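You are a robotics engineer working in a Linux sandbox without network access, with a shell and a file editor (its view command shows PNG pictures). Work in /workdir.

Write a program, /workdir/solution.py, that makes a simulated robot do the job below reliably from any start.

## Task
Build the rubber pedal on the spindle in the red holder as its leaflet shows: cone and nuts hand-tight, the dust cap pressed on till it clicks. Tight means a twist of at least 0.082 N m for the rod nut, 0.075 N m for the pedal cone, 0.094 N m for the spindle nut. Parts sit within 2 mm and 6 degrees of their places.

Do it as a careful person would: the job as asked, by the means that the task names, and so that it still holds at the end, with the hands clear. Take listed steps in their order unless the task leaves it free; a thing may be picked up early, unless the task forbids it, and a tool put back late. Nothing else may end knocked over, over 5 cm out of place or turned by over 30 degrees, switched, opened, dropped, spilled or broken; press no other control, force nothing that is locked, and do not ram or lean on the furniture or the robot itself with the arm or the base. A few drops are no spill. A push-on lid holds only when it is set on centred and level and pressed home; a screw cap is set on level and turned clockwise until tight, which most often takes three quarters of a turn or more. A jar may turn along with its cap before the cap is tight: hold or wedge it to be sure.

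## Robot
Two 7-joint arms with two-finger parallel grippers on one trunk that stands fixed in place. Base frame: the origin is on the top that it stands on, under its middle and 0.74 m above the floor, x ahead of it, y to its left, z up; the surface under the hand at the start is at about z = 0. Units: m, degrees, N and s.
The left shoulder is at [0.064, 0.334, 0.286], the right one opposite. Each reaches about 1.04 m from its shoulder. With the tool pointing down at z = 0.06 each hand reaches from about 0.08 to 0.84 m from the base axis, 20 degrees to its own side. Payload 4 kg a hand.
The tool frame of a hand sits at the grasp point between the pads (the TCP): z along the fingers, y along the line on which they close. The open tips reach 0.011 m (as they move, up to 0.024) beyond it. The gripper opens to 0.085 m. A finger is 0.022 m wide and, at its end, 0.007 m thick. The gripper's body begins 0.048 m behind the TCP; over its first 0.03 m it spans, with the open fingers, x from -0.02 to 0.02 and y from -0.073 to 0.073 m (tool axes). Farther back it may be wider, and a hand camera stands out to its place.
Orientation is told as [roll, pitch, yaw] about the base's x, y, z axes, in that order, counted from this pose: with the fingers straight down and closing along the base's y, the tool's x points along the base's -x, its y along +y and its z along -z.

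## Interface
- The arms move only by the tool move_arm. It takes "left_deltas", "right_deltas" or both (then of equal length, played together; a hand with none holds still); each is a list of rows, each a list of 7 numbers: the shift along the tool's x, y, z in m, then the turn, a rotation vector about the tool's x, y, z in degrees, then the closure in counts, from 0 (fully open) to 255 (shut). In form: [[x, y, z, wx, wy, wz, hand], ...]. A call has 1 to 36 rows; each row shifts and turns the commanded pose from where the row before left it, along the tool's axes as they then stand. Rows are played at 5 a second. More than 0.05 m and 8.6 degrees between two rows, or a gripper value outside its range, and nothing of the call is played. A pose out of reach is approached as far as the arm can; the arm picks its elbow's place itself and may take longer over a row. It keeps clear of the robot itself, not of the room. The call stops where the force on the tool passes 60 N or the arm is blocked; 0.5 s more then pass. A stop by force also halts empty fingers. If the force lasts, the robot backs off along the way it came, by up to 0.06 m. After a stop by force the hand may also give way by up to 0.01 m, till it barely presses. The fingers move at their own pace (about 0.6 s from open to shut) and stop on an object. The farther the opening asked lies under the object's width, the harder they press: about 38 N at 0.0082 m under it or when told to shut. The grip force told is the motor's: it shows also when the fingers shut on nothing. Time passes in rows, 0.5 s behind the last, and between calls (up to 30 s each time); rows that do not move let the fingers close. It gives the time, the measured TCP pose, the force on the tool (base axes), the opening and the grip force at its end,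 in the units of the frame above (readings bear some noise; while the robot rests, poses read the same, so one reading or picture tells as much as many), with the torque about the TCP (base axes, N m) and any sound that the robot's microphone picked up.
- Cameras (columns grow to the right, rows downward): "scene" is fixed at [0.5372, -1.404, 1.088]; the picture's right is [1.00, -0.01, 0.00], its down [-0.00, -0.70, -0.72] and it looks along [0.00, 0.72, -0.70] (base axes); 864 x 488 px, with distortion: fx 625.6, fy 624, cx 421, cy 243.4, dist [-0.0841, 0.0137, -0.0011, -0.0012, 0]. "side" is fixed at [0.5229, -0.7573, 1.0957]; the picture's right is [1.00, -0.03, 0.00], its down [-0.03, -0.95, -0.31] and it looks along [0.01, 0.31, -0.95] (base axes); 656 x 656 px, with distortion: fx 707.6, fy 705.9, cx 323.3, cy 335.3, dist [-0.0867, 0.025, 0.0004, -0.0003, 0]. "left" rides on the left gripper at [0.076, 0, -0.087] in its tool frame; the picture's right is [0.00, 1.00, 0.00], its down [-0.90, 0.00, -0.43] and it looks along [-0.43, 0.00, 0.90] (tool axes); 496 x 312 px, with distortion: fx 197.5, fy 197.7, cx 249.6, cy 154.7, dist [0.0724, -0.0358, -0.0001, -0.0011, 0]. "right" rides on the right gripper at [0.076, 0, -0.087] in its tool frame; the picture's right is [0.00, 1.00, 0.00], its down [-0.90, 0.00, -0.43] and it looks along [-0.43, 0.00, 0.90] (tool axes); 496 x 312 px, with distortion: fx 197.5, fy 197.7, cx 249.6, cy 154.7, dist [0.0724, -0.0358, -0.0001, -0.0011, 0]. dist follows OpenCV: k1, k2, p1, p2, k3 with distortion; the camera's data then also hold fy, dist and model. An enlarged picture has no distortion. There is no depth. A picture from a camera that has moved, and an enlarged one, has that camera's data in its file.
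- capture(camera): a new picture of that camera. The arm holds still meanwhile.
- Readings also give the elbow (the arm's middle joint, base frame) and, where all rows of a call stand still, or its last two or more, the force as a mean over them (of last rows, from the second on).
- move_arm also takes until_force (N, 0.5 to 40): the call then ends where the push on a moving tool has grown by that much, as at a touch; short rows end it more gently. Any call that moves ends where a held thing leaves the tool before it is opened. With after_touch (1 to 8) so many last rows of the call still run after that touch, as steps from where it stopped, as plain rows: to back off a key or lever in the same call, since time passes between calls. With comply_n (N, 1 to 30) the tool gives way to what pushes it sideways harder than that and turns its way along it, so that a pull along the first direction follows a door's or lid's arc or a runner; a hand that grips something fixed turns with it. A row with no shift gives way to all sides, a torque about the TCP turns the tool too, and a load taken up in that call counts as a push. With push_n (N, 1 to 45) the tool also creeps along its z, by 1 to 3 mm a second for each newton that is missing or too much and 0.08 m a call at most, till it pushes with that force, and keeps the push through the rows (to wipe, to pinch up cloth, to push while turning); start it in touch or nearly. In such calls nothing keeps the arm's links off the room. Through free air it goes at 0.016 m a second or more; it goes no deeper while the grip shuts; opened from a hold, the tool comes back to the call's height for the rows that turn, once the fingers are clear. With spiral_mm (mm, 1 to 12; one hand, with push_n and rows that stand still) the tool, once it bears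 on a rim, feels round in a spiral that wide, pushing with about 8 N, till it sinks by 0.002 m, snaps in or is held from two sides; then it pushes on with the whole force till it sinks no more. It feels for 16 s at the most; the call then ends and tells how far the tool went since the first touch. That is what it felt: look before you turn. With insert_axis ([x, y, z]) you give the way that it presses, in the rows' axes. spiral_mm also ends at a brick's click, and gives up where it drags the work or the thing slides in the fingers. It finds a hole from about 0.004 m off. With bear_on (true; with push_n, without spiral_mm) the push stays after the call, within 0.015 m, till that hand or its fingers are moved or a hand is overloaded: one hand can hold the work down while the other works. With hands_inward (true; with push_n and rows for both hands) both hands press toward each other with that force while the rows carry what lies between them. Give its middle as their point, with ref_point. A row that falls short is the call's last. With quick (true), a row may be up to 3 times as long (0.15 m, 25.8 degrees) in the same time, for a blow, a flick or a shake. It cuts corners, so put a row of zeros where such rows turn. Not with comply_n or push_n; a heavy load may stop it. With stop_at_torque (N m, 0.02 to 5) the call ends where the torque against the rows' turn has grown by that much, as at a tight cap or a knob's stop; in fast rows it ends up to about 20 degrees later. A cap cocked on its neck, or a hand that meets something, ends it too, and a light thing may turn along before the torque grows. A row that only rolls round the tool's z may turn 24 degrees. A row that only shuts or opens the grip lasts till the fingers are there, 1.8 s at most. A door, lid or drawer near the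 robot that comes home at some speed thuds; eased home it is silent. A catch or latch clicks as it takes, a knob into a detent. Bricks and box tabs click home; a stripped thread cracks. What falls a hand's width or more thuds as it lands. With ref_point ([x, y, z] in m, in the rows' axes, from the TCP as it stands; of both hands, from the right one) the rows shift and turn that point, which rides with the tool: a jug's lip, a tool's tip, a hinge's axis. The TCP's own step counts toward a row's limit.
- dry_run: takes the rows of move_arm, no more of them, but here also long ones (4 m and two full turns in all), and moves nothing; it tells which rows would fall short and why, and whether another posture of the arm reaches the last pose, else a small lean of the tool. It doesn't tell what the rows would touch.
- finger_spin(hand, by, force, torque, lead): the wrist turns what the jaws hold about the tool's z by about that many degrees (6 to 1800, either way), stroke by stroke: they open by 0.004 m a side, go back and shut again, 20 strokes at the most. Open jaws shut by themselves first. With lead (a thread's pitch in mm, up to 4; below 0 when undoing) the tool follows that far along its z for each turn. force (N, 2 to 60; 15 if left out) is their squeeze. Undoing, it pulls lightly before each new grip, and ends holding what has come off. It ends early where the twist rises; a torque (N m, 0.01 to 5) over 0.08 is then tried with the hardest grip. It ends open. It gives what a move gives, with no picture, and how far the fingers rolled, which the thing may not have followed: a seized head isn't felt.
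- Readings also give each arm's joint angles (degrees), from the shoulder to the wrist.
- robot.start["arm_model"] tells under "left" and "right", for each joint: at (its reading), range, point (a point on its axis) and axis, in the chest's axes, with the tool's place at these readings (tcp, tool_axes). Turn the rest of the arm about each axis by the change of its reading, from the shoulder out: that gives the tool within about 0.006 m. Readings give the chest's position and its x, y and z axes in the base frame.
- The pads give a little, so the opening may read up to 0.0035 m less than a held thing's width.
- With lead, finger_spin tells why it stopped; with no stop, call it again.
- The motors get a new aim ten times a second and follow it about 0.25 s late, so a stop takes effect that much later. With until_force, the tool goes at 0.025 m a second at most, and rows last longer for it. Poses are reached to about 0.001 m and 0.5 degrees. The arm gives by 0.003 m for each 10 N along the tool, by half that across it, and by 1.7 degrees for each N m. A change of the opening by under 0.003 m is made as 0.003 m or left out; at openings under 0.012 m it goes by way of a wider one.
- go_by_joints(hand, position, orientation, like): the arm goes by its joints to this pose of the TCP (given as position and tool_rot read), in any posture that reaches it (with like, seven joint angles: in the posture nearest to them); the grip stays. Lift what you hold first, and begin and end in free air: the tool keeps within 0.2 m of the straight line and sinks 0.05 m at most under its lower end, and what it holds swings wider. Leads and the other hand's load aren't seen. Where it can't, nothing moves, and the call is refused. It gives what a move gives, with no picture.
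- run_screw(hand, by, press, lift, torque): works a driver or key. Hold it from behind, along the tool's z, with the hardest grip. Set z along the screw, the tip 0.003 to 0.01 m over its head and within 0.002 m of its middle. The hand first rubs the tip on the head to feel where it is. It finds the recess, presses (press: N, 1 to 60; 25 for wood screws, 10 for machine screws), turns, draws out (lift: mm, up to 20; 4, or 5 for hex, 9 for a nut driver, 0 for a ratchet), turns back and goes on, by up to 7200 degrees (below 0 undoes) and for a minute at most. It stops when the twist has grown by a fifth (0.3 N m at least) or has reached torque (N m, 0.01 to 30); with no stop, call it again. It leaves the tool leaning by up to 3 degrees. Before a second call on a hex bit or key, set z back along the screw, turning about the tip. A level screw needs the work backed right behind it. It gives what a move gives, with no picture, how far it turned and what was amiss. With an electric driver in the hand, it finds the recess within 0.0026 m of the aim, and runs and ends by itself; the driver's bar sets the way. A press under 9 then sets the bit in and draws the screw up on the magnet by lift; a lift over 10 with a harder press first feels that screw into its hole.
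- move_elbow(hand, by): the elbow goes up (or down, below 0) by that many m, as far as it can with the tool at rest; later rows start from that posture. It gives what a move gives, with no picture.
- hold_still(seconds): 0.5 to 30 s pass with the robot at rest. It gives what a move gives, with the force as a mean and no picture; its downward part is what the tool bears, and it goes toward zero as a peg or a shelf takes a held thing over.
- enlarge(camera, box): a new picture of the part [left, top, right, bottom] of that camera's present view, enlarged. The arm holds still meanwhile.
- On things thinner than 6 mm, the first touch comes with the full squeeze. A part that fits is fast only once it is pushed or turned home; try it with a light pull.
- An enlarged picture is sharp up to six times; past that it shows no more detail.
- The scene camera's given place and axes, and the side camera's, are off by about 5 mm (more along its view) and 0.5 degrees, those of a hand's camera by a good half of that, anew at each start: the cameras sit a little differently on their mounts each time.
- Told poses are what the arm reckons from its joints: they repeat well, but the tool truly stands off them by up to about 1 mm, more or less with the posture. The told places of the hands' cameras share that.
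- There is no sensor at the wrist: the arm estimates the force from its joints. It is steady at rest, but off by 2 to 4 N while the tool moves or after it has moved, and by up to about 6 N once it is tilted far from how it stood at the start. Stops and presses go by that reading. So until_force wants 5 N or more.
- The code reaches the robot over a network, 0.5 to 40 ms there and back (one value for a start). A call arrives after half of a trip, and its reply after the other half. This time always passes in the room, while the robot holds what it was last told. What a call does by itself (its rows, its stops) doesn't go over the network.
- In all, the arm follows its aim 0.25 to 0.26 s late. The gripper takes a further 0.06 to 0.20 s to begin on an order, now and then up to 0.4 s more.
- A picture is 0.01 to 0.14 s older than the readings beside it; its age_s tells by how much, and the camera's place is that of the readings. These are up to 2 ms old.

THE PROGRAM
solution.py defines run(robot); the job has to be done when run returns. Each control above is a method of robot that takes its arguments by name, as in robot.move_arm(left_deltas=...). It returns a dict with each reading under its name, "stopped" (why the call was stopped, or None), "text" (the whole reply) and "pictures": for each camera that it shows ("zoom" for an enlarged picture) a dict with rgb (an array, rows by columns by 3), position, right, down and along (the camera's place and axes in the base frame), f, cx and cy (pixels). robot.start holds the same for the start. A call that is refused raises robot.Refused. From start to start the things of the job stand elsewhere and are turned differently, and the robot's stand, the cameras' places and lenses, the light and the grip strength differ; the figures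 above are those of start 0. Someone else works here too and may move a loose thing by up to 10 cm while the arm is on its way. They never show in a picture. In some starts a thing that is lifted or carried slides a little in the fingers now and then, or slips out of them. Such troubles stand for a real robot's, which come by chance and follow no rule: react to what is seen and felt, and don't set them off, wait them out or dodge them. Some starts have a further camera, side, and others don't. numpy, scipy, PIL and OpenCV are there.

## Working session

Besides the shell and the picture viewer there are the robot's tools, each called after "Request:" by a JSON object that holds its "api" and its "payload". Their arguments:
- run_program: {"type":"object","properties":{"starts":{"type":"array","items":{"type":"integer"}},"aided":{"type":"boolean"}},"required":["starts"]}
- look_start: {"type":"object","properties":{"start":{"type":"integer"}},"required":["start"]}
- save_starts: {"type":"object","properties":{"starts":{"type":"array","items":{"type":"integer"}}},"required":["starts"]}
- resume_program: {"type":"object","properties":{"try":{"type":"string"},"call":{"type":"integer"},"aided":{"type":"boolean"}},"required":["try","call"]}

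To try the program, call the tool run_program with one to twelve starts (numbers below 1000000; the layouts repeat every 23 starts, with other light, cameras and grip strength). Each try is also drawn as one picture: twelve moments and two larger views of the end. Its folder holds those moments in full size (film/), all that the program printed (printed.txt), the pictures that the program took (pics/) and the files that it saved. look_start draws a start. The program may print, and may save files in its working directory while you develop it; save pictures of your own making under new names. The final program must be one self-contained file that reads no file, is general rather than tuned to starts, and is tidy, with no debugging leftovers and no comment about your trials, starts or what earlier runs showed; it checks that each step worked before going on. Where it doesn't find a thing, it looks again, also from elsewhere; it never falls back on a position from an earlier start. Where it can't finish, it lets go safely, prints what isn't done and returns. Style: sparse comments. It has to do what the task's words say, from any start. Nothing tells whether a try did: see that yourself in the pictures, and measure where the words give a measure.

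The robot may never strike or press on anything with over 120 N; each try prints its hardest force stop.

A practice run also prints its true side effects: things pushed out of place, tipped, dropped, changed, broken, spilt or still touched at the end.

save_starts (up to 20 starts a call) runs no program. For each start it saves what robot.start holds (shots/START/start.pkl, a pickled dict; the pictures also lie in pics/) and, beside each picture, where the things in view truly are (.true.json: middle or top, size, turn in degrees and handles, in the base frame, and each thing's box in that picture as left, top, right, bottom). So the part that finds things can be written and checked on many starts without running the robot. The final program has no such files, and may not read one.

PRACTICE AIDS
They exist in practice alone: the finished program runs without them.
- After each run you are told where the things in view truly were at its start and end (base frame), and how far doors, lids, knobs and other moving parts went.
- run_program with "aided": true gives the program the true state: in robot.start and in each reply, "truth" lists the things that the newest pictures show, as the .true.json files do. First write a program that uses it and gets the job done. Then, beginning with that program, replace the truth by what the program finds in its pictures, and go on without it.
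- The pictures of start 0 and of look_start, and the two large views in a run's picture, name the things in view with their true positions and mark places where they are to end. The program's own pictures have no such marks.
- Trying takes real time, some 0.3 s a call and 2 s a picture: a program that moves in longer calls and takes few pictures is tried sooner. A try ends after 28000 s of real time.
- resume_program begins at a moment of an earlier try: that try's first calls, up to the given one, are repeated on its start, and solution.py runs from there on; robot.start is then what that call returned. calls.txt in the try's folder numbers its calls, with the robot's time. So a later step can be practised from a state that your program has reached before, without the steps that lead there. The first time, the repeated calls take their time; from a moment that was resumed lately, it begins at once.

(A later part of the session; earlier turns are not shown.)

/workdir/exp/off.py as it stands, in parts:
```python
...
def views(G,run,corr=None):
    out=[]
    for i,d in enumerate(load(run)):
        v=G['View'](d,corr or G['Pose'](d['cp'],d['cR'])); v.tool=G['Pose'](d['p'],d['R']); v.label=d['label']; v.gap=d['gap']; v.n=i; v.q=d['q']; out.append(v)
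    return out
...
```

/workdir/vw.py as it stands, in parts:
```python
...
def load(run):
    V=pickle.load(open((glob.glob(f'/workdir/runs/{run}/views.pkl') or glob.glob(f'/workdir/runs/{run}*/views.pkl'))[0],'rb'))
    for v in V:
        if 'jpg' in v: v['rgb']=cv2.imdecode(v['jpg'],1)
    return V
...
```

```bash
cd /workdir; for s in 8 9 10 11; do echo "== $s"; grep -E "PART|RESULT|TROUBLE|LAID|sweep|GAVE|CRASH" runs/037_start$s/log.txt | cut -c1-150 ; done
```

```text
== 8
[80] === PART ball race lay
[90] TROUBLE in harness there is no room to set the ball race down
[94] === PART cone corner
[116] LAID
[239] RESULT cone corner ok 206s
[244] === PART rod nut lay
[253] TROUBLE in harness there is no room to set the rod nut down
[257] === PART reflector corner
[277] LAID
[306] sweep [-48.46   2.02   0.  ] [-75.  -0.   0.]
[318] sweep [ 14.46 -46.3    0.  ] [90. -0.  0.]
[343] RESULT reflector corner ok 164s
[349] === PART rod nut lay
[359] TROUBLE in harness there is no room to set the rod nut down
[363] === PART reflector corner
[383] LAID
[417] TROUBLE the reflector was not gripped
[427] sweep [20.79 11.99  0.  ] [-15.  -0.   0.]
[440] sweep [24.   -0.01  0.  ] [45. -0.  0.]
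[490] RESULT reflector corner ok 219s
[496] === PART spindle nut lay
[504] TROUBLE in harness there is no room to set the spindle nut down
[508] === PART ball race corner
[529] LAID
[660] TROUBLE the fingers met something on their way down
[1053] TROUBLE the ball race could not be taken up
[1057] RESULT ball race corner FAIL 609s
== 9
[78] === PART rod nut lay
[90] TROUBLE in harness there is no room to set the rod nut down
[94] === PART reflector corner
[108] TROUBLE in harness no corner
[112] === PART spindle nut lay
[112] TROUBLE in harness there is no free way for the hand
[115] === PART reflector corner
[115] TROUBLE there is no free way for the hand
[119] TROUBLE there is no free way for the hand
[123] TROUBLE there is no free way for the hand
[147] LAID
[183] TROUBLE the reflector was not gripped
[225] RESULT reflector corner ok 122s
[231] === PART dust seal lay
[241] TROUBLE in harness there is no room to set the dust seal down
[245] === PART cone corner
[268] LAID
[566] TROUBLE the cone was not found again
[570] RESULT cone corner FAIL 459s
[570] === PART ball race lay
[578] TROUBLE in harness there is no room to set the ball race down
[582] === PART ball race corner
[601] LAID
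[644] RESULT ball race corner ok 48s
[650] === PART rod nut lay
[660] TROUBLE in harness a pose is out of reach
[663] === PART race cup corner
[681] TROUBLE in harness a move was stopped: stopped in row 18 (right hand): the held thing left the tool; the commanded pose is now the measured one
== 10
[79] === PART ball race lay
[89] TROUBLE in harness there is no room to set the ball race down
[93] === PART race cup corner
[114] LAID
[146] RESULT race cup corner ok 49s
[152] === PART rod nut lay
[162] TROUBLE in harness there is no room to set the rod nut down
[166] === PART reflector corner
[187] LAID
[314] TROUBLE the reflector could not be taken up
[428] TROUBLE the reflector could not be taken up
[542] TROUBLE the reflector could not be taken up
[546] RESULT reflector corner FAIL 494s
[546] === PART spindle nut lay
[556] TROUBLE in harness there is no room to set the spindle nut down
[560] === PART reflector corner
[578] LAID
[638] RESULT reflector corner ok 93s
[643] === PART dust seal lay
[650] TROUBLE in harness there is no room to set the dust seal down
[654] === PART cone corner
[673] LAID
[734] RESULT cone corner ok 102s
[742] === PART rod nut lay
[749] TROUBLE in harness there is no room to set the rod nut down
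[753] === PART ball race corner
[770] LAID
[800] sweep [-35.68 -32.85   0.  ] [-30.  30.   0.]
[843] sweep [-42.97 -22.5    0.  ] [-45.  -0.   0.]
[925] TROUBLE the ball race could not be taken up
[929] RESULT ball race corner ok 213s
== 11
[78] === PART dust seal lay
[86] TROUBLE in harness there is no room to set the dust seal down
[90] === PART cone corner
[108] LAID
[189] sweep [ 21.32 -10.01   0.  ] [-45.  -0.   0.]
[203] sweep [ 21.32 -10.01   0.  ] [-45.  15.   0.]
[255] RESULT cone corner ok 218s
[261] === PART spindle nut lay
[271] TROUBLE in harness there is no room to set the spindle nut down
[275] === PART race cup corner
[292] LAID
[334] RESULT race cup corner ok 56s
[339] === PART rod nut lay
[348] TROUBLE in harness there is no room to set the rod nut down
[352] === PART ball race corner
[372] LAID
[395] sweep [-42.98 -22.48   0.  ] [-45.  -0.   0.]
[421] RESULT ball race corner ok 96s
[428] === PART rod nut lay
[437] TROUBLE in harness there is no room to set the rod nut down
[441] === PART reflector corner
[461] LAID
[525] RESULT reflector corner ok 103s
[531] === PART ball race lay
[540] TROUBLE in harness there is no room to set the ball race down
[544] === PART reflector corner
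[556] TROUBLE in harness no corner
```

```bash
cd /workdir; cat > tmp/t72.py <<'E'
import pickle,sys,numpy as np
np.set_printoptions(suppress=True,precision=0,linewidth=200)
V=pickle.load(open(f'runs/{sys.argv[1]}/views.pkl','rb'))
a,b=int(sys.argv[2]),int(sys.argv[3])
for v in V:
    if a<=v['call']<=b: print(v['call'],v['q'],v['p'],v['label'])
E
python3 tmp/t72.py 037_start5 470 700; echo; python3 tmp/t72.py 037_start7 520 1000 | head -60; grep -n -E "^\[(5[5-7][0-9]|80[0-9]|9[0-3][0-9])\]" runs/037_start7/log.txt | cut -c1-220 | head -40; python3 - <<'E'
import pickle
s=pickle.load(open('runs/037_start5/state_0.pkl','rb'))
print(s['start']['arm_model']['right']['range'])
E
```

```text
478 [-24.  37. -22.  99.  17.  48. -14.] [ 519. -405.  102.] washer sight
482 [-38.  50.  -8. 118.  74. -34. -15.] [ 578. -421.   36.] washer hover
493 [   4.   35.   21.  102.  164.  -46. -164.] [ 510. -404.  102.] washer sight
496 [   7.   50.   28.   88.  152.  -49. -129.] [ 587. -415.   36.] washer hover
508 [  -2.   34.   11.  102.  171.  -45. -171.] [ 511. -404.  102.] washer sight
521 [   5.   35.   22.  102.  163.  -46. -164.] [ 511. -406.  102.] washer sight
525 [ -64.   64.  -50.  117.  175.    6. -102.] [ 579. -421.   37.] washer hover
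535 [  15.   38.   38.  102.  150.  -50. -152.] [ 511. -406.  101.] washer sight
548 [   6.   35.   23.  102.  162.  -47. -163.] [ 510. -405.  102.] washer sight
552 [-65.  64. -51. 117. 165.   6. -91.] [ 578. -421.   36.] washer hover
562 [  17.   39.   41.  102.  149.  -51. -151.] [ 510. -405.  102.] washer sight
575 [   8.   36.   27.  102.  159.  -48. -160.] [ 511. -406.  102.] washer sight
588 [   6.   35.   23.  102.  162.  -46. -163.] [ 511. -406.  102.] washer sight
591 [  -6.   44.   13.  101.  140.  -30. -106.] [ 590. -415.   38.] washer hover
602 [   5.   35.   21.  102.  164.  -46. -164.] [ 511. -406.  102.] washer sight
611 [ 115.    4.  132.  119.  173.  -49. -168.] [ 407. -388.  269.] washer
619 [  52.   13.   74.  110.  160.  -52. -158.] [ 466. -398.  269.] washer
627 [  20.   16.   37.  100.  166.  -53. -166.] [ 526. -407.  269.] washer
630 [   7.   36.   20.   99.  164.  -48. -165.] [ 528. -383.  102.] washer
642 [  10.   37.   26.   99.  159.  -49. -161.] [ 527. -383.  103.] washer sight
655 [  11.   37.   26.  100.  159.  -48. -160.] [ 527. -383.  101.] washer sight
668 [  10.   37.   25.   99.  161.  -49. -162.] [ 527. -383.  102.] washer sight
681 [   8.   36.   23.   99.  162.  -48. -163.] [ 527. -383.  102.] washer sight
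684 [  11.   46.   28.  102.  133.  -29. -137.] [ 606. -389.   37.] washer hover
698 [   1.   35.   11.   99.  171.  -46. -172.] [ 528. -383.  102.] washer sight

524 [ 32.  41.  25.  91. -20.  53.  52.] [ 548. -181.  103.] washer sight
532 [ 58.   4.  39. 113.  -4.  49.   6.] [ 425. -187.  269.] washer
539 [ 52.  13.  38. 104. -12.  52.  13.] [ 481. -165.  269.] washer
546 [ 48.  22.  38.  93. -18.  56.  17.] [ 537. -143.  268.] washer
548 [ 47.  43.  30.  88. -24.  56.  20.] [516. -71. 103.] washer examine
551 [  52.   50.   20.   75.  -18.   59. -119.] [493.  55.  83.] washer
553 [ 23.  40.  -2.  94.   2.  46. -26.] [ 512. -123.   83.] washer
557 [  63.   71.   32.   59.   13.   69. -114.] [579. -24.  35.] washer hover
567 [ 31.  42.  -5.  84.   4.  54. -36.] [505. -32. 104.] washer sight
574 [ 32.  43.  -2.  83.   2.  55. -35.] [510. -29. 105.] washer sight
581 [ 33.  43.  -1.  82.   1.  55. -35.] [510. -29. 104.] washer sight
584 [24. 49. -9. 88. 10. 29. -2.] [592. -27.  39.] washer hover
592 [ 33.  43.  -1.  82.   0.  55. -34.] [511. -30. 104.] washer sight
595 [ 52.  49.  22. 100.  16.  10. -56.] [588. -30.  38.] washer hover
606 [ 33.  43.   0.  82.  -0.  55. -33.] [511. -30. 104.] washer sight
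614 [ 23.   8.  -7. 107.   1.  50.  -0.] [ 430. -123.  270.] washer
621 [24. 16. -7. 97.  2. 52. -1.] [482. -93. 269.] washer
628 [25. 24. -6. 86.  3. 56. -2.] [534. -63. 269.] washer
630 [25. 41. -5. 87.  4. 52. -2.] [521. -82. 104.] washer examine
632 [  53.   50.   25.   76.  -22.   60. -116.] [500.  43.  85.] washer
634 [ 24.  36.   2.  91.  -2.  52. -22.] [ 518. -134.  125.] washer
638 [  53.   68.    9.   60.   36.   73. -125.] [586. -35.  38.] washer hover
646 [ 18.  45. -26.  83.  22.  57. -50.] [512. -41. 104.] washer sight
649 [ 42.  47.   9. 101.  56.  14. -91.] [595. -44.  38.] washer hover
656 [ 18.  46. -25.  82.  21.  57. -50.] [518. -42. 104.] washer sight
664 [-10.  13. -45. 106.  12.  51. -11.] [ 436. -132.  269.] washer
671 [ -3.  21. -41.  96.  19.  54. -15.] [ 489. -103.  269.] washer
678 [  3.  29. -38.  84.  22.  59. -17.] [542. -74. 269.] washer
680 [  8.  46. -33.  85.  28.  58. -21.] [530. -90. 104.] washer examine
682 [  37.   49.   -2.   74.    2.   57. -132.] [512.  33.  84.] washer
684 [  6.  40. -26.  89.  20.  56. -41.] [ 528. -142.  124.] washer
687 [ 20.  50. -17.  86.  35.  36. -52.] [603. -53.  39.] washer hover
696 [ 17.  45. -24.  83.  21.  56. -50.] [521. -50. 104.] washer sight
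704 [-13.  12. -46. 107.  13.  50. -11.] [ 435. -139.  268.] washer
711 [ -5.  20. -43.  97.  19.  54. -16.] [ 488. -112.  268.] washer
718 [  1.  28. -40.  86.  23.  58. -18.] [541. -84. 269.] washer
720 [  6.  45. -34.  87.  28.  56. -22.] [ 528. -102.  103.] washer examine
722 [  36.   48.   -2.   77.    2.   56. -132.] [513.  19.  84.] washer
724 [  24.   56.    5.   58.   -4.   66. -143.] [651. -94.  84.] washer
727 [ 43.  46.  15. 105.  53.   5. -82.] [597. -68.  38.] washer hover
734 [ 16.  44. -24.  84.  20.  56. -49.] [521. -62. 104.] washer sight
742 [-14.  11. -46. 107.  12.  50. -10.] [ 434. -150.  270.] washer
749 [ -6.  20. -42.  97.  18.  54. -15.] [ 488. -123.  270.] washer
756 [  0.  28. -39.  86.  22.  58. -17.] [542. -96. 269.] washer
758 [  8.  46. -33.  85.  28.  57. -21.] [528. -88. 104.] washer examine
760 [  38.   48.   -2.   74.    2.   57. -132.] [509.  35.  84.] washer
762 [  6.  40. -27.  89.  21.  56. -41.] [ 526. -140.  125.] washer
765 [  63.   58.   24.   92.   46.   34. -121.] [590. -47.  37.] washer hover
775 [ 22.  44. -17.  83.  14.  55. -44.] [518. -49. 104.] washer sight
783 [ -2.  10. -34. 107.   8.  50.  -7.] [ 434. -138.  269.] washer
790 [  3.  18. -32.  97.  14.  53. -11.] [ 487. -110.  269.] washer
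797 [  7.  26. -30.  86.  17.  57. -13.] [540. -81. 269.] washer
799 [ 11.  42. -26.  89.  21.  53. -16.] [ 519. -101.  103.] washer examine
802 [ 17.  42. -10.  90.   9.  49.  87.] [ 534. -129.   84.] washer
806 [  30.   55.   17.   61.  -15.   66. -136.] [640. -90.  85.] washer
813 [ 26.  41.  -8.  86.   7.  53. -39.] [511. -60. 104.] washer sight
817 [ -1.  68. -15.  62. -30.  70. 124.] [594. -73.  36.] washer hover
826 [ 53.  45.  39.  88. -32.  58.  -9.] [511. -62. 104.] washer sight
834 [ 65.   6.  44. 111.  -8.  49.   9.] [ 424. -150.  268.] washer
841 [ 61.  16.  45. 102. -17.  53.  17.] [ 478. -123.  269.] washer
156:[553] examine brass washer Kind [-253.34  151.41   -0.18] 0.00 0.93 {'Kind': np.float64(0.93)} 3 #112
157:[553] grip brass washer Kind 37.09 [-60.02  45.     0.  ] 17.40 ready True slant 45.00
158:[557] hover [-0.14  0.92 -0.04] 0.88 #115
159:[557] both [584.87 -32.27  -0.25] -0.02 0.59
160:[560] at [0.13 0.44 0.58]
161:[561] STOPPED move_arm stopped in row 9 (right hand): the force on the tool changed by as much as was asked; the commanded pose now lies on the row's line, as far along as the tool got
162:[563] STOPPED move_arm stopped in row 10 (right hand): the held thing left the tool; the commanded pose is now the measured one
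163:[563] W 45 0 4 FAIL gap 17.7 8.8 sq 30.8 z -0.4 -0.4 -0.1 f -1.8 -1.8 -1.6 [-60.  45.   0.] ready True
164:[567] sight brass washer [589.98 -29.3   -0.16] -0.02 1.00 0.99 #116
165:[567] grip brass washer Kind 48.03 [-70.02  58.    -0.  ] 17.40 ready True slant 58.00
166:[569] STOPPED move_arm stopped in row 21 (right hand): the arm was blocked; the commanded pose is now the measured one
167:[569] TROUBLE a move was stopped: stopped in row 21 (right hand): the arm was blocked; the commanded pose is now the measured one
168:[574] sight brass washer [589.87 -29.45  -0.15] -0.02 1.00 1.00 #117
169:[574] grip brass washer Kind 48.04 [-70.02  58.    -0.  ] 17.40 ready True slant 58.00
170:[576] STOPPED move_arm stopped in row 22 (right hand): the arm was blocked (hand on something outside); the commanded pose is now the measured one
171:[576] TROUBLE a move was stopped: stopped in row 22 (right hand): the arm was blocked (hand on something outside); the commanded pose is now the measured one
232:[806] examine brass washer Kind [-226.87  131.91    0.16] 0.00 0.95 {'Kind': np.float64(0.95)} 3 #160
233:[806] grip brass washer Kind 48.68 [-74.99  58.     0.  ] 17.40 ready True slant 58.00
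234:[808] STOPPED move_arm stopped in row 21 (right hand): the arm was blocked; the commanded pose is now the measured one
235:[808] TROUBLE a move was stopped: stopped in row 21 (right hand): the arm was blocked; the commanded pose is now the measured one
260:[904] found brass washer Kind 2 [587.98 -35.14  -0.13] 28.12 0.92
261:[910] examine brass washer Kind [-249.16  151.51   -0.37] 0.00 0.88 {'Kind': np.float64(0.88)} 3 #179
262:[910] grip brass washer Kind 48.49 [-70.  58.  -0.] 17.40 ready True slant 58.00
263:[913] STOPPED move_arm stopped in row 22 (right hand): the arm was blocked; the commanded pose is now the measured one
264:[913] TROUBLE a move was stopped: stopped in row 22 (right hand): the arm was blocked; the commanded pose is now the measured one
265:[918] sight brass washer [587.79 -35.26  -0.13] -0.00 1.00 0.98 #182
266:[918] grip brass washer Kind 37.08 [-60.  45.   0.] 17.40 ready True slant 45.00
267:[921] hover [ 0.16  0.66 -0.07] 0.93 #183
268:[921] both [587.79 -35.26  -0.22] -0.00 0.60
269:[923] at [ 0.05 -0.01  0.07]
270:[924] STOPPED move_arm stopped in row 9 (right hand): the force on the tool changed by as much as was asked; the commanded pose now lies on the row's line, as far along as the tool got
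271:[925] STOPPED move_arm stopped in row 1 (right hand): the held thing left the tool; the commanded pose is now the measured one
272:[925] W 45 0 4 FAIL gap 8.5 8.5 sq 0.3 z -0.5 -0.5 0.6 f -1.2 -1.2 0.9 [-60.  45.   1.] ready True
273:[929] sight brass washer [596.24 -32.28  -0.14] -0.00 1.00 1.00 #184
274:[929] grip brass washer Kind 48.36 [-70.  58.  -0.] 17.40 ready True slant 58.00
275:[931] STOPPED move_arm stopped in row 22 (right hand): the arm was blocked; the commanded pose is now the measured one
276:[931] TROUBLE a move was stopped: stopped in row 22 (right hand): the arm was blocked; the commanded pose is now the measured one
277:[936] sight brass washer [596.47 -31.98  -0.13] -0.00 1.00 0.99 #185
278:[936] grip brass washer Kind 48.36 [-70.  58.  -0.] 17.40 ready True slant 58.00
279:[938] STOPPED move_arm stopped in row 21 (right hand): the arm was blocked (hand on something outside); the commanded pose is now the measured one
[[-175.0, 175.0], [-126.0, 126.0], [-175.0, 175.0], [2.0, 145.0], [-175.0, 175.0], [-117.0, 117.0], [-175.0, 175.0]]
```

```bash
cd /workdir; cat src/c_space.py; cat src/d_parts.py
```

```text
# Room for the hand. The hand is a cloud of points, the things round it are rounded boxes.
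# Thin pins could pass between the points, so their ends are also held against the hand's shell.

def box_points(xs, ys, zs, spacing):
    axes = [np.linspace(a, b, int(np.ceil(abs(b - a) / spacing)) + 1) for a, b in (xs, ys, zs)]
    grid = np.stack(np.meshgrid(*axes, indexing='ij'), -1)
    shell = np.ones(grid.shape[:3], bool)
    shell[1:-1, 1:-1, 1:-1] = False
    return grid[shell]


BODY = np.vstack([box_points((-20, 20), (-24, 24), (-60, -60), 6),
                  box_points((68, 102), (-13, 13), (-115, -82), 12),
                  box_points((42, 82), (-50, 50), (-170, -126), 20),
                  box_points((-58, -34), (-18, 18), (-125, -84), 13),
                  *(circle(r, z, n=16)[:, :3] for r, z in ((36, -76), (39, -95), (40, -120), (46, -150), (46, -190),
                                                          (46, -240), (55, -290)))])


SHELL = [(0, 0, 0, 0, 38, -135, -76), (0, 0, 0, 0, 46, -290, -135), (85, 0, 17, 13, 0, -115, -82),
         (62, 0, 20, 50, 0, -170, -126), (-46, 0, 12, 18, 0, -125, -84), (0, 0, 12, 63, 0, -92, -60)]


def finger_points(gap):
    tip, points = tip_reach(gap), []
    for back in (0, 3, 7, 12, 17, 22, 27, 32, 37, 43, 50, 57):
        wide = np.interp(back, [20, 22, 37, 43], [11, 13.5, 13.5, 19.5])
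        outer = np.interp(back, [15, 17, 37, 46], [7.5, 14, 14, 31])
        points.append(box_points((-wide, wide), (gap / 2, gap / 2 + outer), (tip - back, tip - back), 5.6 + back / 10))
    for z in (-92, -76, -59, -42):
        outer = np.interp(z, [-76, tip - 48], [np.interp(gap, [0, 85], [63, 74]), gap / 2 + 31])
        points.append(box_points((-12, 12), (outer - 24, outer), (z, z), 24))
    points = np.vstack(points)
    return np.vstack([points, points * [1, -1, 1]])


def solids(pose, *shapes):
    """Rows for Space. A shape is (x, y, half length, half width, rounding, low, high) in the frame of pose."""
    return [[*pose([x, y, (low + high) / 2]), *pose.R.ravel(), a, b, (high - low) / 2, r] for x, y, a, b, r, low, high in shapes]


def distances(points, rows):
    """From each solid to each point, below zero inside."""
    local = np.abs((points - rows[:, None, :3]) @ rows[:, 3:12].reshape(-1, 3, 3)) - rows[:, None, 12:15]
    side = np.hypot(*np.maximum(local[..., :2], 0).transpose(2, 0, 1)) + np.minimum(local[..., :2].max(2), 0) - rows[:, 15:]
    end = local[..., 2]
    return np.hypot(np.maximum(side, 0), np.maximum(end, 0)) + np.minimum(np.maximum(side, end), 0)


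class Space:
    """Tells where the hand, at some opening and perhaps with a load, is clear of the solids and the bench."""

    def __init__(self, hand, rows, gap, load=np.zeros((0, 3))):
        self.hand, self.rows, self.cloud = hand, np.reshape(rows, (-1, 16)), np.vstack([finger_points(gap), BODY, load])
        self.extent = np.linalg.norm(self.rows[:, 12:15], axis=1) + self.rows[:, 15]
        pins = self.rows[self.rows[:, [12, 13, 15]].max(1) <= 4]
        self.pin_ends, self.shell = pins[:, :3] + (pins[:, 14:15] - 4) * UP, np.array(solids(Pose([0, 0, 0]), *SHELL))

    def clearance(self, tool, enough=25.):
        points = tool(self.cloud)
        outside = np.maximum(points.min(0) - self.rows[:, :3], self.rows[:, :3] - points.max(0))
        near = self.rows[np.linalg.norm(np.maximum(outside, 0), axis=1) < self.extent + enough]
        forearm = np.linspace(tool([0, 0, -WRIST_TO_TCP]), self.hand.posture(tool)[3], 4)
        return min(distances(points, near).min(initial=enough), distances(forearm, self.rows).min() - 55, tool(BODY)[:, 2].min(),
                   distances(tool.inverse()(self.pin_ends), self.shell).min() - 4)

    def lowest(self, tool):
        return tool(self.cloud)[:, 2].min()

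    def between(self, a, b):
        first, last = self.hand.unwound(a), self.hand.unwound(b)
        n = int(np.ceil((np.linalg.norm(b.p - a.p) + 2 * np.linalg.norm(last - first)) / 12)) + 1
        return [Pose(a.p + (b.p - a.p) * s, attitude(first + (last - first) * s)) for s in np.linspace(0, 1, n + 1)[1:]]

    def passable(self, path, want):
        """Whether the way is in reach and keeps its distance, which near its ends may be as small as it is there."""
        ends = [(end, min(self.clearance(end), self.lowest(end)) - 1) for end in (path[0], path[-1])]
        poses = [pose for a, b in zip(path, path[1:]) for pose in self.between(a, b)]
        spare = min(0, *(728 - self.hand.posture(end)[0] for end, _ in ends))
        within = [self.hand.reaches(pose, spare) for pose in [path[0], *poses]]
        if not within[-1] or within != sorted(within):
            return False
        for pose in poses[3::4] + poses:
            need = min(want, *(room + 0.15 * np.linalg.norm((pose.p - end.p)[:2]) for end, room in ends))
            if min(self.clearance(pose), self.lowest(pose)) < need:
                return False
        return True

    def raised(self, pose, level, angles=None):
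        """The pose with its lowest point lifted to level, drawn in toward the shoulder as far as the reach asks."""
        pose = Pose(pose.p, pose.R if angles is None else attitude(angles))
        pose = pose.moved(UP * max(0., level - self.lowest(pose)))
        inward = -toward(bearing(pose([0, 0, -WRIST_TO_TCP]) - self.hand.shoulder))
        for _ in range(80):
            if self.hand.posture(pose)[0] < 725:
                break
            pose = pose.moved(4 * inward)
        return pose

    def way(self, start, goal, floor=105.):
        """The poses of a free way, which crosses the bench no lower than floor; none if there is no such way."""
        apart = goal.p - start.p
        for want, erect, back in ((18, False, 0), (18, True, 0), (9, False, 0), (9, True, 0), (9, True, 45)):
            if min(self.lowest(start), self.lowest(goal)) > floor or np.linalg.norm(apart[:2]) < 25:
                if self.passable([start, goal], want):
                    return [goal]
            for sideways, level in itertools.product((0, -90, 90, -180, 180), (floor, 165, 215, 290)):
                first, last = (self.hand.unwound(end) * [1, not erect, 1] for end in (start, goal))
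                out, into = (end.moved(-back * end.R[:, 2] if back else 25 * UP * erect) for end in (start, goal))
                a, b = self.raised(out if back else start, level, first), self.raised(into if back else goal, level, last)
                middle = Pose((a.p + b.p) / 2 + sideways * toward(bearing(apart) + 90), attitude((first + last) / 2))
                path = [a, self.raised(middle, level), b]
                path = [start, out, *path, into, goal] if erect else [start, *path, goal]
                if self.passable(path, want):
                    return path[1:]
        return []


# The parts. Each has its origin in the middle of its underside.

UPRIGHT = Pose([0, 0, 0])
ROD, SPINDLE_TOP, ROD_TOP = 29., 139.5, 83.
BOLTS = np.array([(x, y, 11.3) for x in (-49., 49.) for y in (-27., 27.)])
BOLT_HEADS = np.vstack([hexagon(9.85, bolt[2], bolt[:2]) for bolt in BOLTS])
POST = (0, 0, 13, 13, 0, 0, 30)
HOLDER_SHAPES = [(0, 0, 57, 35, 0, 0, 8), POST, (0, 0, 0, 0, 4, 0, SPINDLE_TOP),
                 *((x, y, 0, 0, 5.7, 0, z) for x, y, z in BOLTS),
                 *((x, 0, 6, 19, 0, 0, 37) for x in (-ROD, ROD)),
                 *((x, y, 6, 2.5, 0, 0, 47) for x in (-ROD, ROD) for y in (-16.5, 16.5))]
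PLATE = polygon([side * (vec(ROD, 0) + 13.2 * toward(a)[:2]) for side in (1, -1) for a in range(-90, 91, 30)], 3, 2.)


def foot(top, eye):
    """The lower edge of the sides under an anticlockwise top edge, where they face the eye."""
    sight = eye - top[:, :3]
    facing = sight[:, 0] * top[:, 4] - sight[:, 1] * top[:, 3] > 0.2 * np.abs(sight[:, 2])
    return top[facing] * [1, 1, 0, 1, 1, 1]


def uprights(corners, height, eye, n=12):
    """The upright edges of a box that the eye sees."""
    corners = np.array(corners, float)
    along, sight = np.roll(corners, -1, 0) - corners, eye - np.c_[corners, np.full(len(corners), height)]
    along /= np.linalg.norm(along, axis=1, keepdims=True)
    facing = sight[:, 0] * along[:, 1] - sight[:, 1] * along[:, 0] > 0.1 * np.abs(sight[:, 2])
    seen = corners[facing | np.roll(facing, 1)]
    return np.vstack([np.zeros((0, 6))] + [line([*c, 0], [*c, height], n, 0.05) for c in seen])


def round_outline(height, radius, *inner):
    def outline(eye):
        top = circle(radius, height, n=48)
        steep = np.linalg.norm(eye[:2]) < 0.15 * (eye[2] - height) + radius
        sides = [] if steep or height < 5 else [flanks(eye, radius, 0, height, n=int(height / 2.5))]
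        return np.vstack([top, *(circle(r, height, n=28) for r in inner), foot(top, eye), *sides])
    return outline


def lathe(*profile):
    """The outline, from any side, of a turned part. Its section has these corners (radius, height), first up its outside."""
    section = cv2.fillPoly(np.zeros((700, 180), np.uint8), [np.int32(10 * np.array(profile) + 5.5)], 1)
    section = cv2.erode(section, np.ones((3, 3)))
    rims = np.vstack([circle(r, z, n=int(16 + 3 * r)) for r, z in profile if r > 0])
    walls = [(r, low, high) for (r, low), (above, high) in zip(profile, profile[1:]) if r == above and high > low + 2]

    def outline(eye):
        model = np.vstack([rims, *(flanks(eye, r, low, high, n=int(min(high - low, 20))) for r, low, high in walls)])
        sight = eye - model[:, :3]
        rays = model[:, None, :3] + (sight / np.linalg.norm(sight, axis=1, keepdims=True))[:, None] * np.arange(0.5, 45, 0.6)[:, None]
        return model[~sample(section, 10 * np.dstack([np.hypot(rays[..., 0], rays[..., 1]), rays[..., 2]]) + 5).any(1)]
    return outline


def posed(outline, pose):
    return lambda eye: placed(outline(pose.inverse()(eye)), pose)


def nut_outline(flats, hole, height):
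    return lambda eye: np.vstack([hexagon(flats, height), circle(hole, height, n=20), foot(hexagon(flats, height), eye)])


def tip_outline(radius, flat, height, centre=(0, 0)):
    """The chamfered end of the spindle or of a rod."""
    def outline(eye):
        rim = circle(radius, height - radius + flat, centre, 32)
        far = (rim[:, :2] - centre) @ (eye[:2] - centre) < 0.2 * radius * (eye[2] - height)
        return np.vstack([circle(flat, height, centre, 24), rim[far]])
    return outline


def cap_outline(eye):
    shoulder = circle(14.7, 27.3, n=48)
    return np.vstack([circle(13.6, 29.85, n=64), shoulder[shoulder[:, :2] @ eye[:2] > 5 * eye[2]]])


def inner_plate_outline(eye):
    return np.vstack([PLATE, circle(4.65, 3, n=24)])


def outer_plate_outline(eye):
    return np.vstack([PLATE, circle(9.15, 3, n=32), circle(3.3, 3, (-ROD, 0), 16), circle(3.3, 3, (ROD, 0), 16)])


def block_top_outline(eye):
    return mirrored([(-12, -12.3), (13, -12.3), (13, -8), (6, -8)], 66, 1.2)


def block_outline(eye):
    corners = [(-12, -12.3), (13, -12.3), (13, 12.3), (-12, 12.3)]
    return np.vstack([block_top_outline(eye), circle(3.35, 66, n=24), uprights(corners, 66, eye),
                      foot(polygon(corners, 66, 2.), eye)])


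def reflector_outline(eye):
    corners = [(-1.65, -7.25), (1.65, -7.25), (1.65, 7.25), (-1.65, 7.25)]
    top = polygon(corners, 50.3, 0.9)
    return np.vstack([top, uprights(corners, 50.3, eye), foot(top, eye)])


def rods_outline(eye):
    return np.vstack([ROD_END(eye - [x, 0, 0]) + [x, 0, 0, 0, 0, 0] for x in (-ROD, ROD)])


SPINDLE, ROD_END = tip_outline(4, 2.6, SPINDLE_TOP), tip_outline(3, 1.7, ROD_TOP)


class Kind:
    """What the parts of one name have in common.

    face: points on its top, and tone: their tone less the bench's. rest: the height of the underside as the part is
    laid out. period: the turn after which it looks the same, 0 if round. holds: each a heading in its frame, the width
    across it there, and how awkward that is. pinch: the height where the pads bear. depth: how far they reach below that.
    plan: the flat outline by which it is sought from above.
    """
    tilts, ways, bonus = range(0, 70, 5), [UPRIGHT], 0

    def __init__(self, name, outline, shapes, face, tone, rest, period, holds, pinch, depth, plan=None):
        self.name, self.outline, self.shapes, self.face, self.tone = name, outline, shapes, face[:, :3], tone
        self.rest, self.period, self.holds, self.pinch, self.depth = rest, period, holds, pinch, depth
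        self.turns = steps(30 if period == 60 else 6 * bool(period), 6)
        self.height, self.upright = max(shape[6] for shape in shapes), self
        self.plan = outline(400 * UP) if plan is None else plan
        self.radius = np.linalg.norm(self.plan[:, :2], axis=1).max()
        self.steepest = 75 if self.radius < 15 else 45
        self.hull = np.vstack([circle(r + 1e-3, z, (x + i * a, y + j * b), 8 if r else 1)[:, :3]
                               for x, y, a, b, r, low, high in shapes for z in np.linspace(low, high, 2 + int((high - low) / 12))
                               for i in np.linspace(-1, 1, 1 + int(np.ceil(a / 5))) for j in np.linspace(-1, 1, 1 + int(np.ceil(b / 5)))])

    def pinches(self, way):
        """Each hold with the point where the pads bear, for the part turned that way."""
        return [(self.pinch * UP, *hold) for hold in self.holds]

    def unrolled(self, pose):
        return pose

    def matches(self, view, frame, half, finest, count=1):
        pixel = np.clip(self.radius / 20, finest, 1.5)
        yaws = np.arange(0, self.period or 1, min(12, 130 * pixel / self.radius))
        return view.matches(self.plan, frame, half, pixel, yaws, count)


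def round_kind(name, radius, height, inner, tone, rest, pinch, depth, outline=None):
    return Kind(name, outline or round_outline(height, radius, *inner), [(0, 0, 0, 0, radius, 0, height)],
                circle((radius + inner[-1]) / 2, height), tone, rest, 0, [(a, 2 * radius, 0) for a in range(0, 360, 5)], pinch, depth)


def nut_kind(name, flats, hole, height, tone):
    holds = [(a, flats, 0) if a % 60 == 30 else (a, 1.13 * flats, 30) for a in range(0, 360, 5)]
    return Kind(name, nut_outline(flats, hole, height), [(0, 0, 0, 0, flats / 3 ** 0.5, 0, height)],
                circle((flats / 2 + hole) / 2 + 0.2, height), tone, 0, 60, holds, height / 2 + 1, height / 2 - 1)


class Fallen(Kind):
    """How a part looks on its side, with its middle over the origin and its axis along x.

    ways: the poses that the part itself may have in that frame, one for each end that may be its top.
    """
    tilts = range(-40, 60, 5)

    def __init__(self, upright, plan, width, thick, tone, period=180, down=0):
        x, y = upright.height / 2, width / 2
        ways = [Pose(thick / 2 * UP - x * toward(end), about_z(end) @ turn([0, 90, 0]) @ about_z(-down)) for end in range(0, 360, period)]
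        outline = posed(TURNED[upright], ways[0]) if upright in TURNED else lambda eye: plan
        holds = [(0, width, 10), (180, width, 10), (90, 2 * x, 25), (270, 2 * x, 25)]
        super().__init__(upright.name, outline, [(0, 0, x, y, 0, 0, thick)], oblong(x / 2, y / 2, thick, 3), tone,
                         0, period, holds, thick / 2, 8, plan)
        self.upright, self.ways, self.steepest = upright, ways, 45

    def pinches(self, way):
        return [(way(self.upright.pinch * UP), heading, width, 0) for heading, width, _ in self.holds[:2]] + super().pinches(way)

    def unrolled(self, pose):
        """A turned part looks the same however it has rolled."""
        roll = bearing(pose.R[2, :0:-1]) * (self.upright in TURNED)
        return pose.turned(-roll * pose.R[:, 0], pose(self.pinch * UP))


def lying_nut(upright, flats):
    x, y = upright.height / 2, flats / 12 ** 0.5
    slopes = [line((i * x, j * y, flats), (i * x, 2 * j * y, flats / 2), 3) for i in (-1, 1) for j in (-1, 1)]
    corners = [line((-x, 2 * j * y, flats / 2), (x, 2 * j * y, flats / 2), 4) for j in (-1, 1)]
    return Fallen(upright, np.vstack([oblong(x, y, flats, 0.8), *slopes, *corners]), 4 * y, flats, upright.tone)


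class Inverted(Kind):
    """How a turned part looks that stands on its top. It fits the upright outline too, so its own fit gets a bonus."""
    tilts, bonus = (-40, 0, 15, 30, 50, 55, 60), 0.12

    def __init__(self, upright, rings, pinch):
        way, (outer, z), (inner, _) = Pose(upright.height * UP, FLIP), *rings
        super().__init__(upright.name, posed(TURNED[upright], way), upright.shapes, circle((outer + inner) / 2, z), upright.tone,
                         0, 0, upright.holds, pinch, 14, np.vstack([circle(*ring) for ring in rings]))
        self.upright, self.ways = upright, [way]


STEEL, BLACK = (0.35, 0.23, 0.12), (-0.55, 0.2, 0.16)
SEAL = round_kind('dust seal', 12, 4, [6.1, 7], (0.07, 0.85, -0.52), 19, 2, 4.5)
RACE = round_kind('ball race', 10.3, 3.2, [6.5], (0.18, 0.38, -0.19), 19, 2, 4.5)
WASHER = round_kind('brass washer', 8.7, 2, [4.7], (0, 0.47, -0.7), 19, 1, 2.5)
BARREL = round_kind('barrel', 8.3, 66, [5.75], STEEL, 0, 56, 12)
CUP = round_kind('race cup', 12.6, 11, [11.6], (-0.27, 0.68, -0.34), 0, 8, 3.5)
CONE = round_kind('cone', 9.4, 13.5, [4.6], BLACK, 0, 9, 4)
CAP = round_kind('dust cap', 14.7, 32, [0], STEEL, 0, 21, 7, cap_outline)
ROD_NUT = nut_kind('rod nut', 11.7, 3.35, 8, STEEL)
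SPINDLE_NUT = nut_kind('spindle nut', 13, 4.75, 6.9, BLACK)
INNER_PLATE = Kind('inner plate', inner_plate_outline,
                   [(0, 0, ROD, 0, 13.2, 0, 3), (-ROD, 0, 0, 0, 3, 0, ROD_TOP), (ROD, 0, 0, 0, 3, 0, ROD_TOP)],
                   oblong(20, 9, 3, 5), STEEL, 3.7, 180, [(90, 64, 0), (270, 64, 0)], 71, 12)
OUTER_PLATE = Kind('outer plate', outer_plate_outline, [(0, 0, ROD, 0, 13.2, 0, 3)],
                   oblong(20, 11, 3, 5), STEEL, 12, 180, [(0, 26.4, 0), (180, 26.4, 0)], 1.5, 4.5)
BLOCK = Kind('tread block', block_outline, [(0.5, 0, 12.5, 12, 0, 0, 66)],
             oblong(4.7, 9, 66, 3), BLACK, 0, 360, [(0, 24, 0), (180, 24, 0)], 56, 12)
REFLECTOR = Kind('reflector', reflector_outline, [(0, 0, 1.7, 7.3, 0, 0, 50.5)], oblong(0.5, 6, 50.3), (0.24, 0.63, -0.58),
                 5, 180, [(0, 14.7, 0), (180, 14.7, 0), (90, 3.4, 40), (270, 3.4, 40)], 45, 7)
TURNED = {BARREL: lathe((8.3, 0), (8.3, 66), (5.75, 66), (5.75, 0)),
          SEAL: lathe((12, 0), (12, 4), (6.6, 4), (6.6, 0)),
          RACE: lathe((10.3, 0.8), (10.3, 2.4), (0, 2.4), (0, 0.8)),
          CUP: lathe((8.6, 0), (8.6, 3.1), (12.7, 3.1), (12.7, 10.6), (11.7, 10.6), (11.7, 5.2), (4.5, 5.2), (4.8, 0)),
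          CONE: lathe((5.8, 0), (5.8, 3.2), (9.4, 3.2), (9.4, 13.4), (4.6, 13.4), (4.6, 0)),
          CAP: lathe((14.8, 0), (14.8, 26.8), (13.5, 29.6), (0, 29.6), (0, 28), (12.5, 28), (13.3, 0))}
ORANGE = (0, 0.7, -0.68)
CONE_SIDE = mirrored([(-6.7, -5.8), (-3.5, -5.8), (-3.5, -9.4), (6.7, -9.4)], 9.4)
CUP_SIDE = mirrored([(-5.5, -8.6), (-2.4, -8.6), (-2.4, -12.7), (5.1, -12.7)], 12.7)
FALLEN = [lying_nut(ROD_NUT, 11.7), lying_nut(SPINDLE_NUT, 13),
          Fallen(RACE, oblong(0.8, 8, 16), 20.6, 20.6, RACE.tone), Fallen(SEAL, oblong(2, 9, 19), 24, 24, SEAL.tone),
          Fallen(BARREL, oblong(33, 6.3, 15), 16.6, 16.6, STEEL), Fallen(CAP, oblong(15, 11.5, 26), 29.4, 29.4, STEEL, 360),
          Fallen(BLOCK, oblong(33, 12.25, 24.5), 24.5, 24.5, BLACK), Fallen(CONE, CONE_SIDE, 18.8, 18.8, BLACK, 360),
          Fallen(REFLECTOR, oblong(25.25, 7.3, 3.4), 14.7, 3.4, ORANGE),
          Fallen(REFLECTOR, oblong(25.25, 1.7, 14.6), 3.4, 14.6, ORANGE, down=90),
          Fallen(CUP, CUP_SIDE, 25.2, 25.2, CUP.tone, 360)]
UPSET = FALLEN + [Inverted(CONE, [(9.4, 10.3), (4.6, 10.3)], 8), Inverted(CUP, [(12.7, 7.9), (8.6, 7.9)], 6),
                  Inverted(CAP, [(14.7, 32), (13.3, 32)], 18)]
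KIT = {SEAL: 1, RACE: 2, INNER_PLATE: 1, BARREL: 1, BLOCK: 2, REFLECTOR: 2, OUTER_PLATE: 1, ROD_NUT: 2, CUP: 1, CONE: 1,
       WASHER: 1, SPINDLE_NUT: 1, CAP: 1}
PEG = [(0, 0, 21.5, 24, 0, -19, -9), (0, 0, 0, 0, 6.5, -9, -0.5), (0, 0, 0, 0, 4, -0.5, 5)]
SUPPORTS = {SEAL: PEG, RACE: PEG, WASHER: PEG, REFLECTOR: [(0, 0, 25, 18.5, 0, -5, 17)],
            OUTER_PLATE: [(x, 0, 4, 22, 0, -12, -0.5) for x in (-15.7, 15.7)]}


class Part:
    def __init__(self, kind):
        self.kind, self.pose, self.way, self.seat, self.home = kind, None, None, None, None
        self.lost, self.stray, self.fitted = True, False, False

    def lay(self, kind, pose, way=None):
        """Notes how the part lies loose. Its stand, if it is on one, stays there once the part is taken."""
        self.kind, self.pose, self.way, self.lost = kind, pose, way, False
        if self.on_stand() and not self.stray:
            self.home = pose

    def on_stand(self):
        return self.kind in SUPPORTS and abs(self.pose.p[2] - self.kind.rest) < 2.5 and self.pose.lean < 3

    def lose(self):
        self.lost, self.stray, self.fitted = True, True, False

    @property
    def top(self):
        return self.pose([0, 0, self.kind.height])

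    def support(self):
        return solids(self.home, *SUPPORTS[self.kind.upright]) if self.home else []

    def solids(self):
        return [] if self.lost else solids(self.pose, *self.kind.shapes)
```

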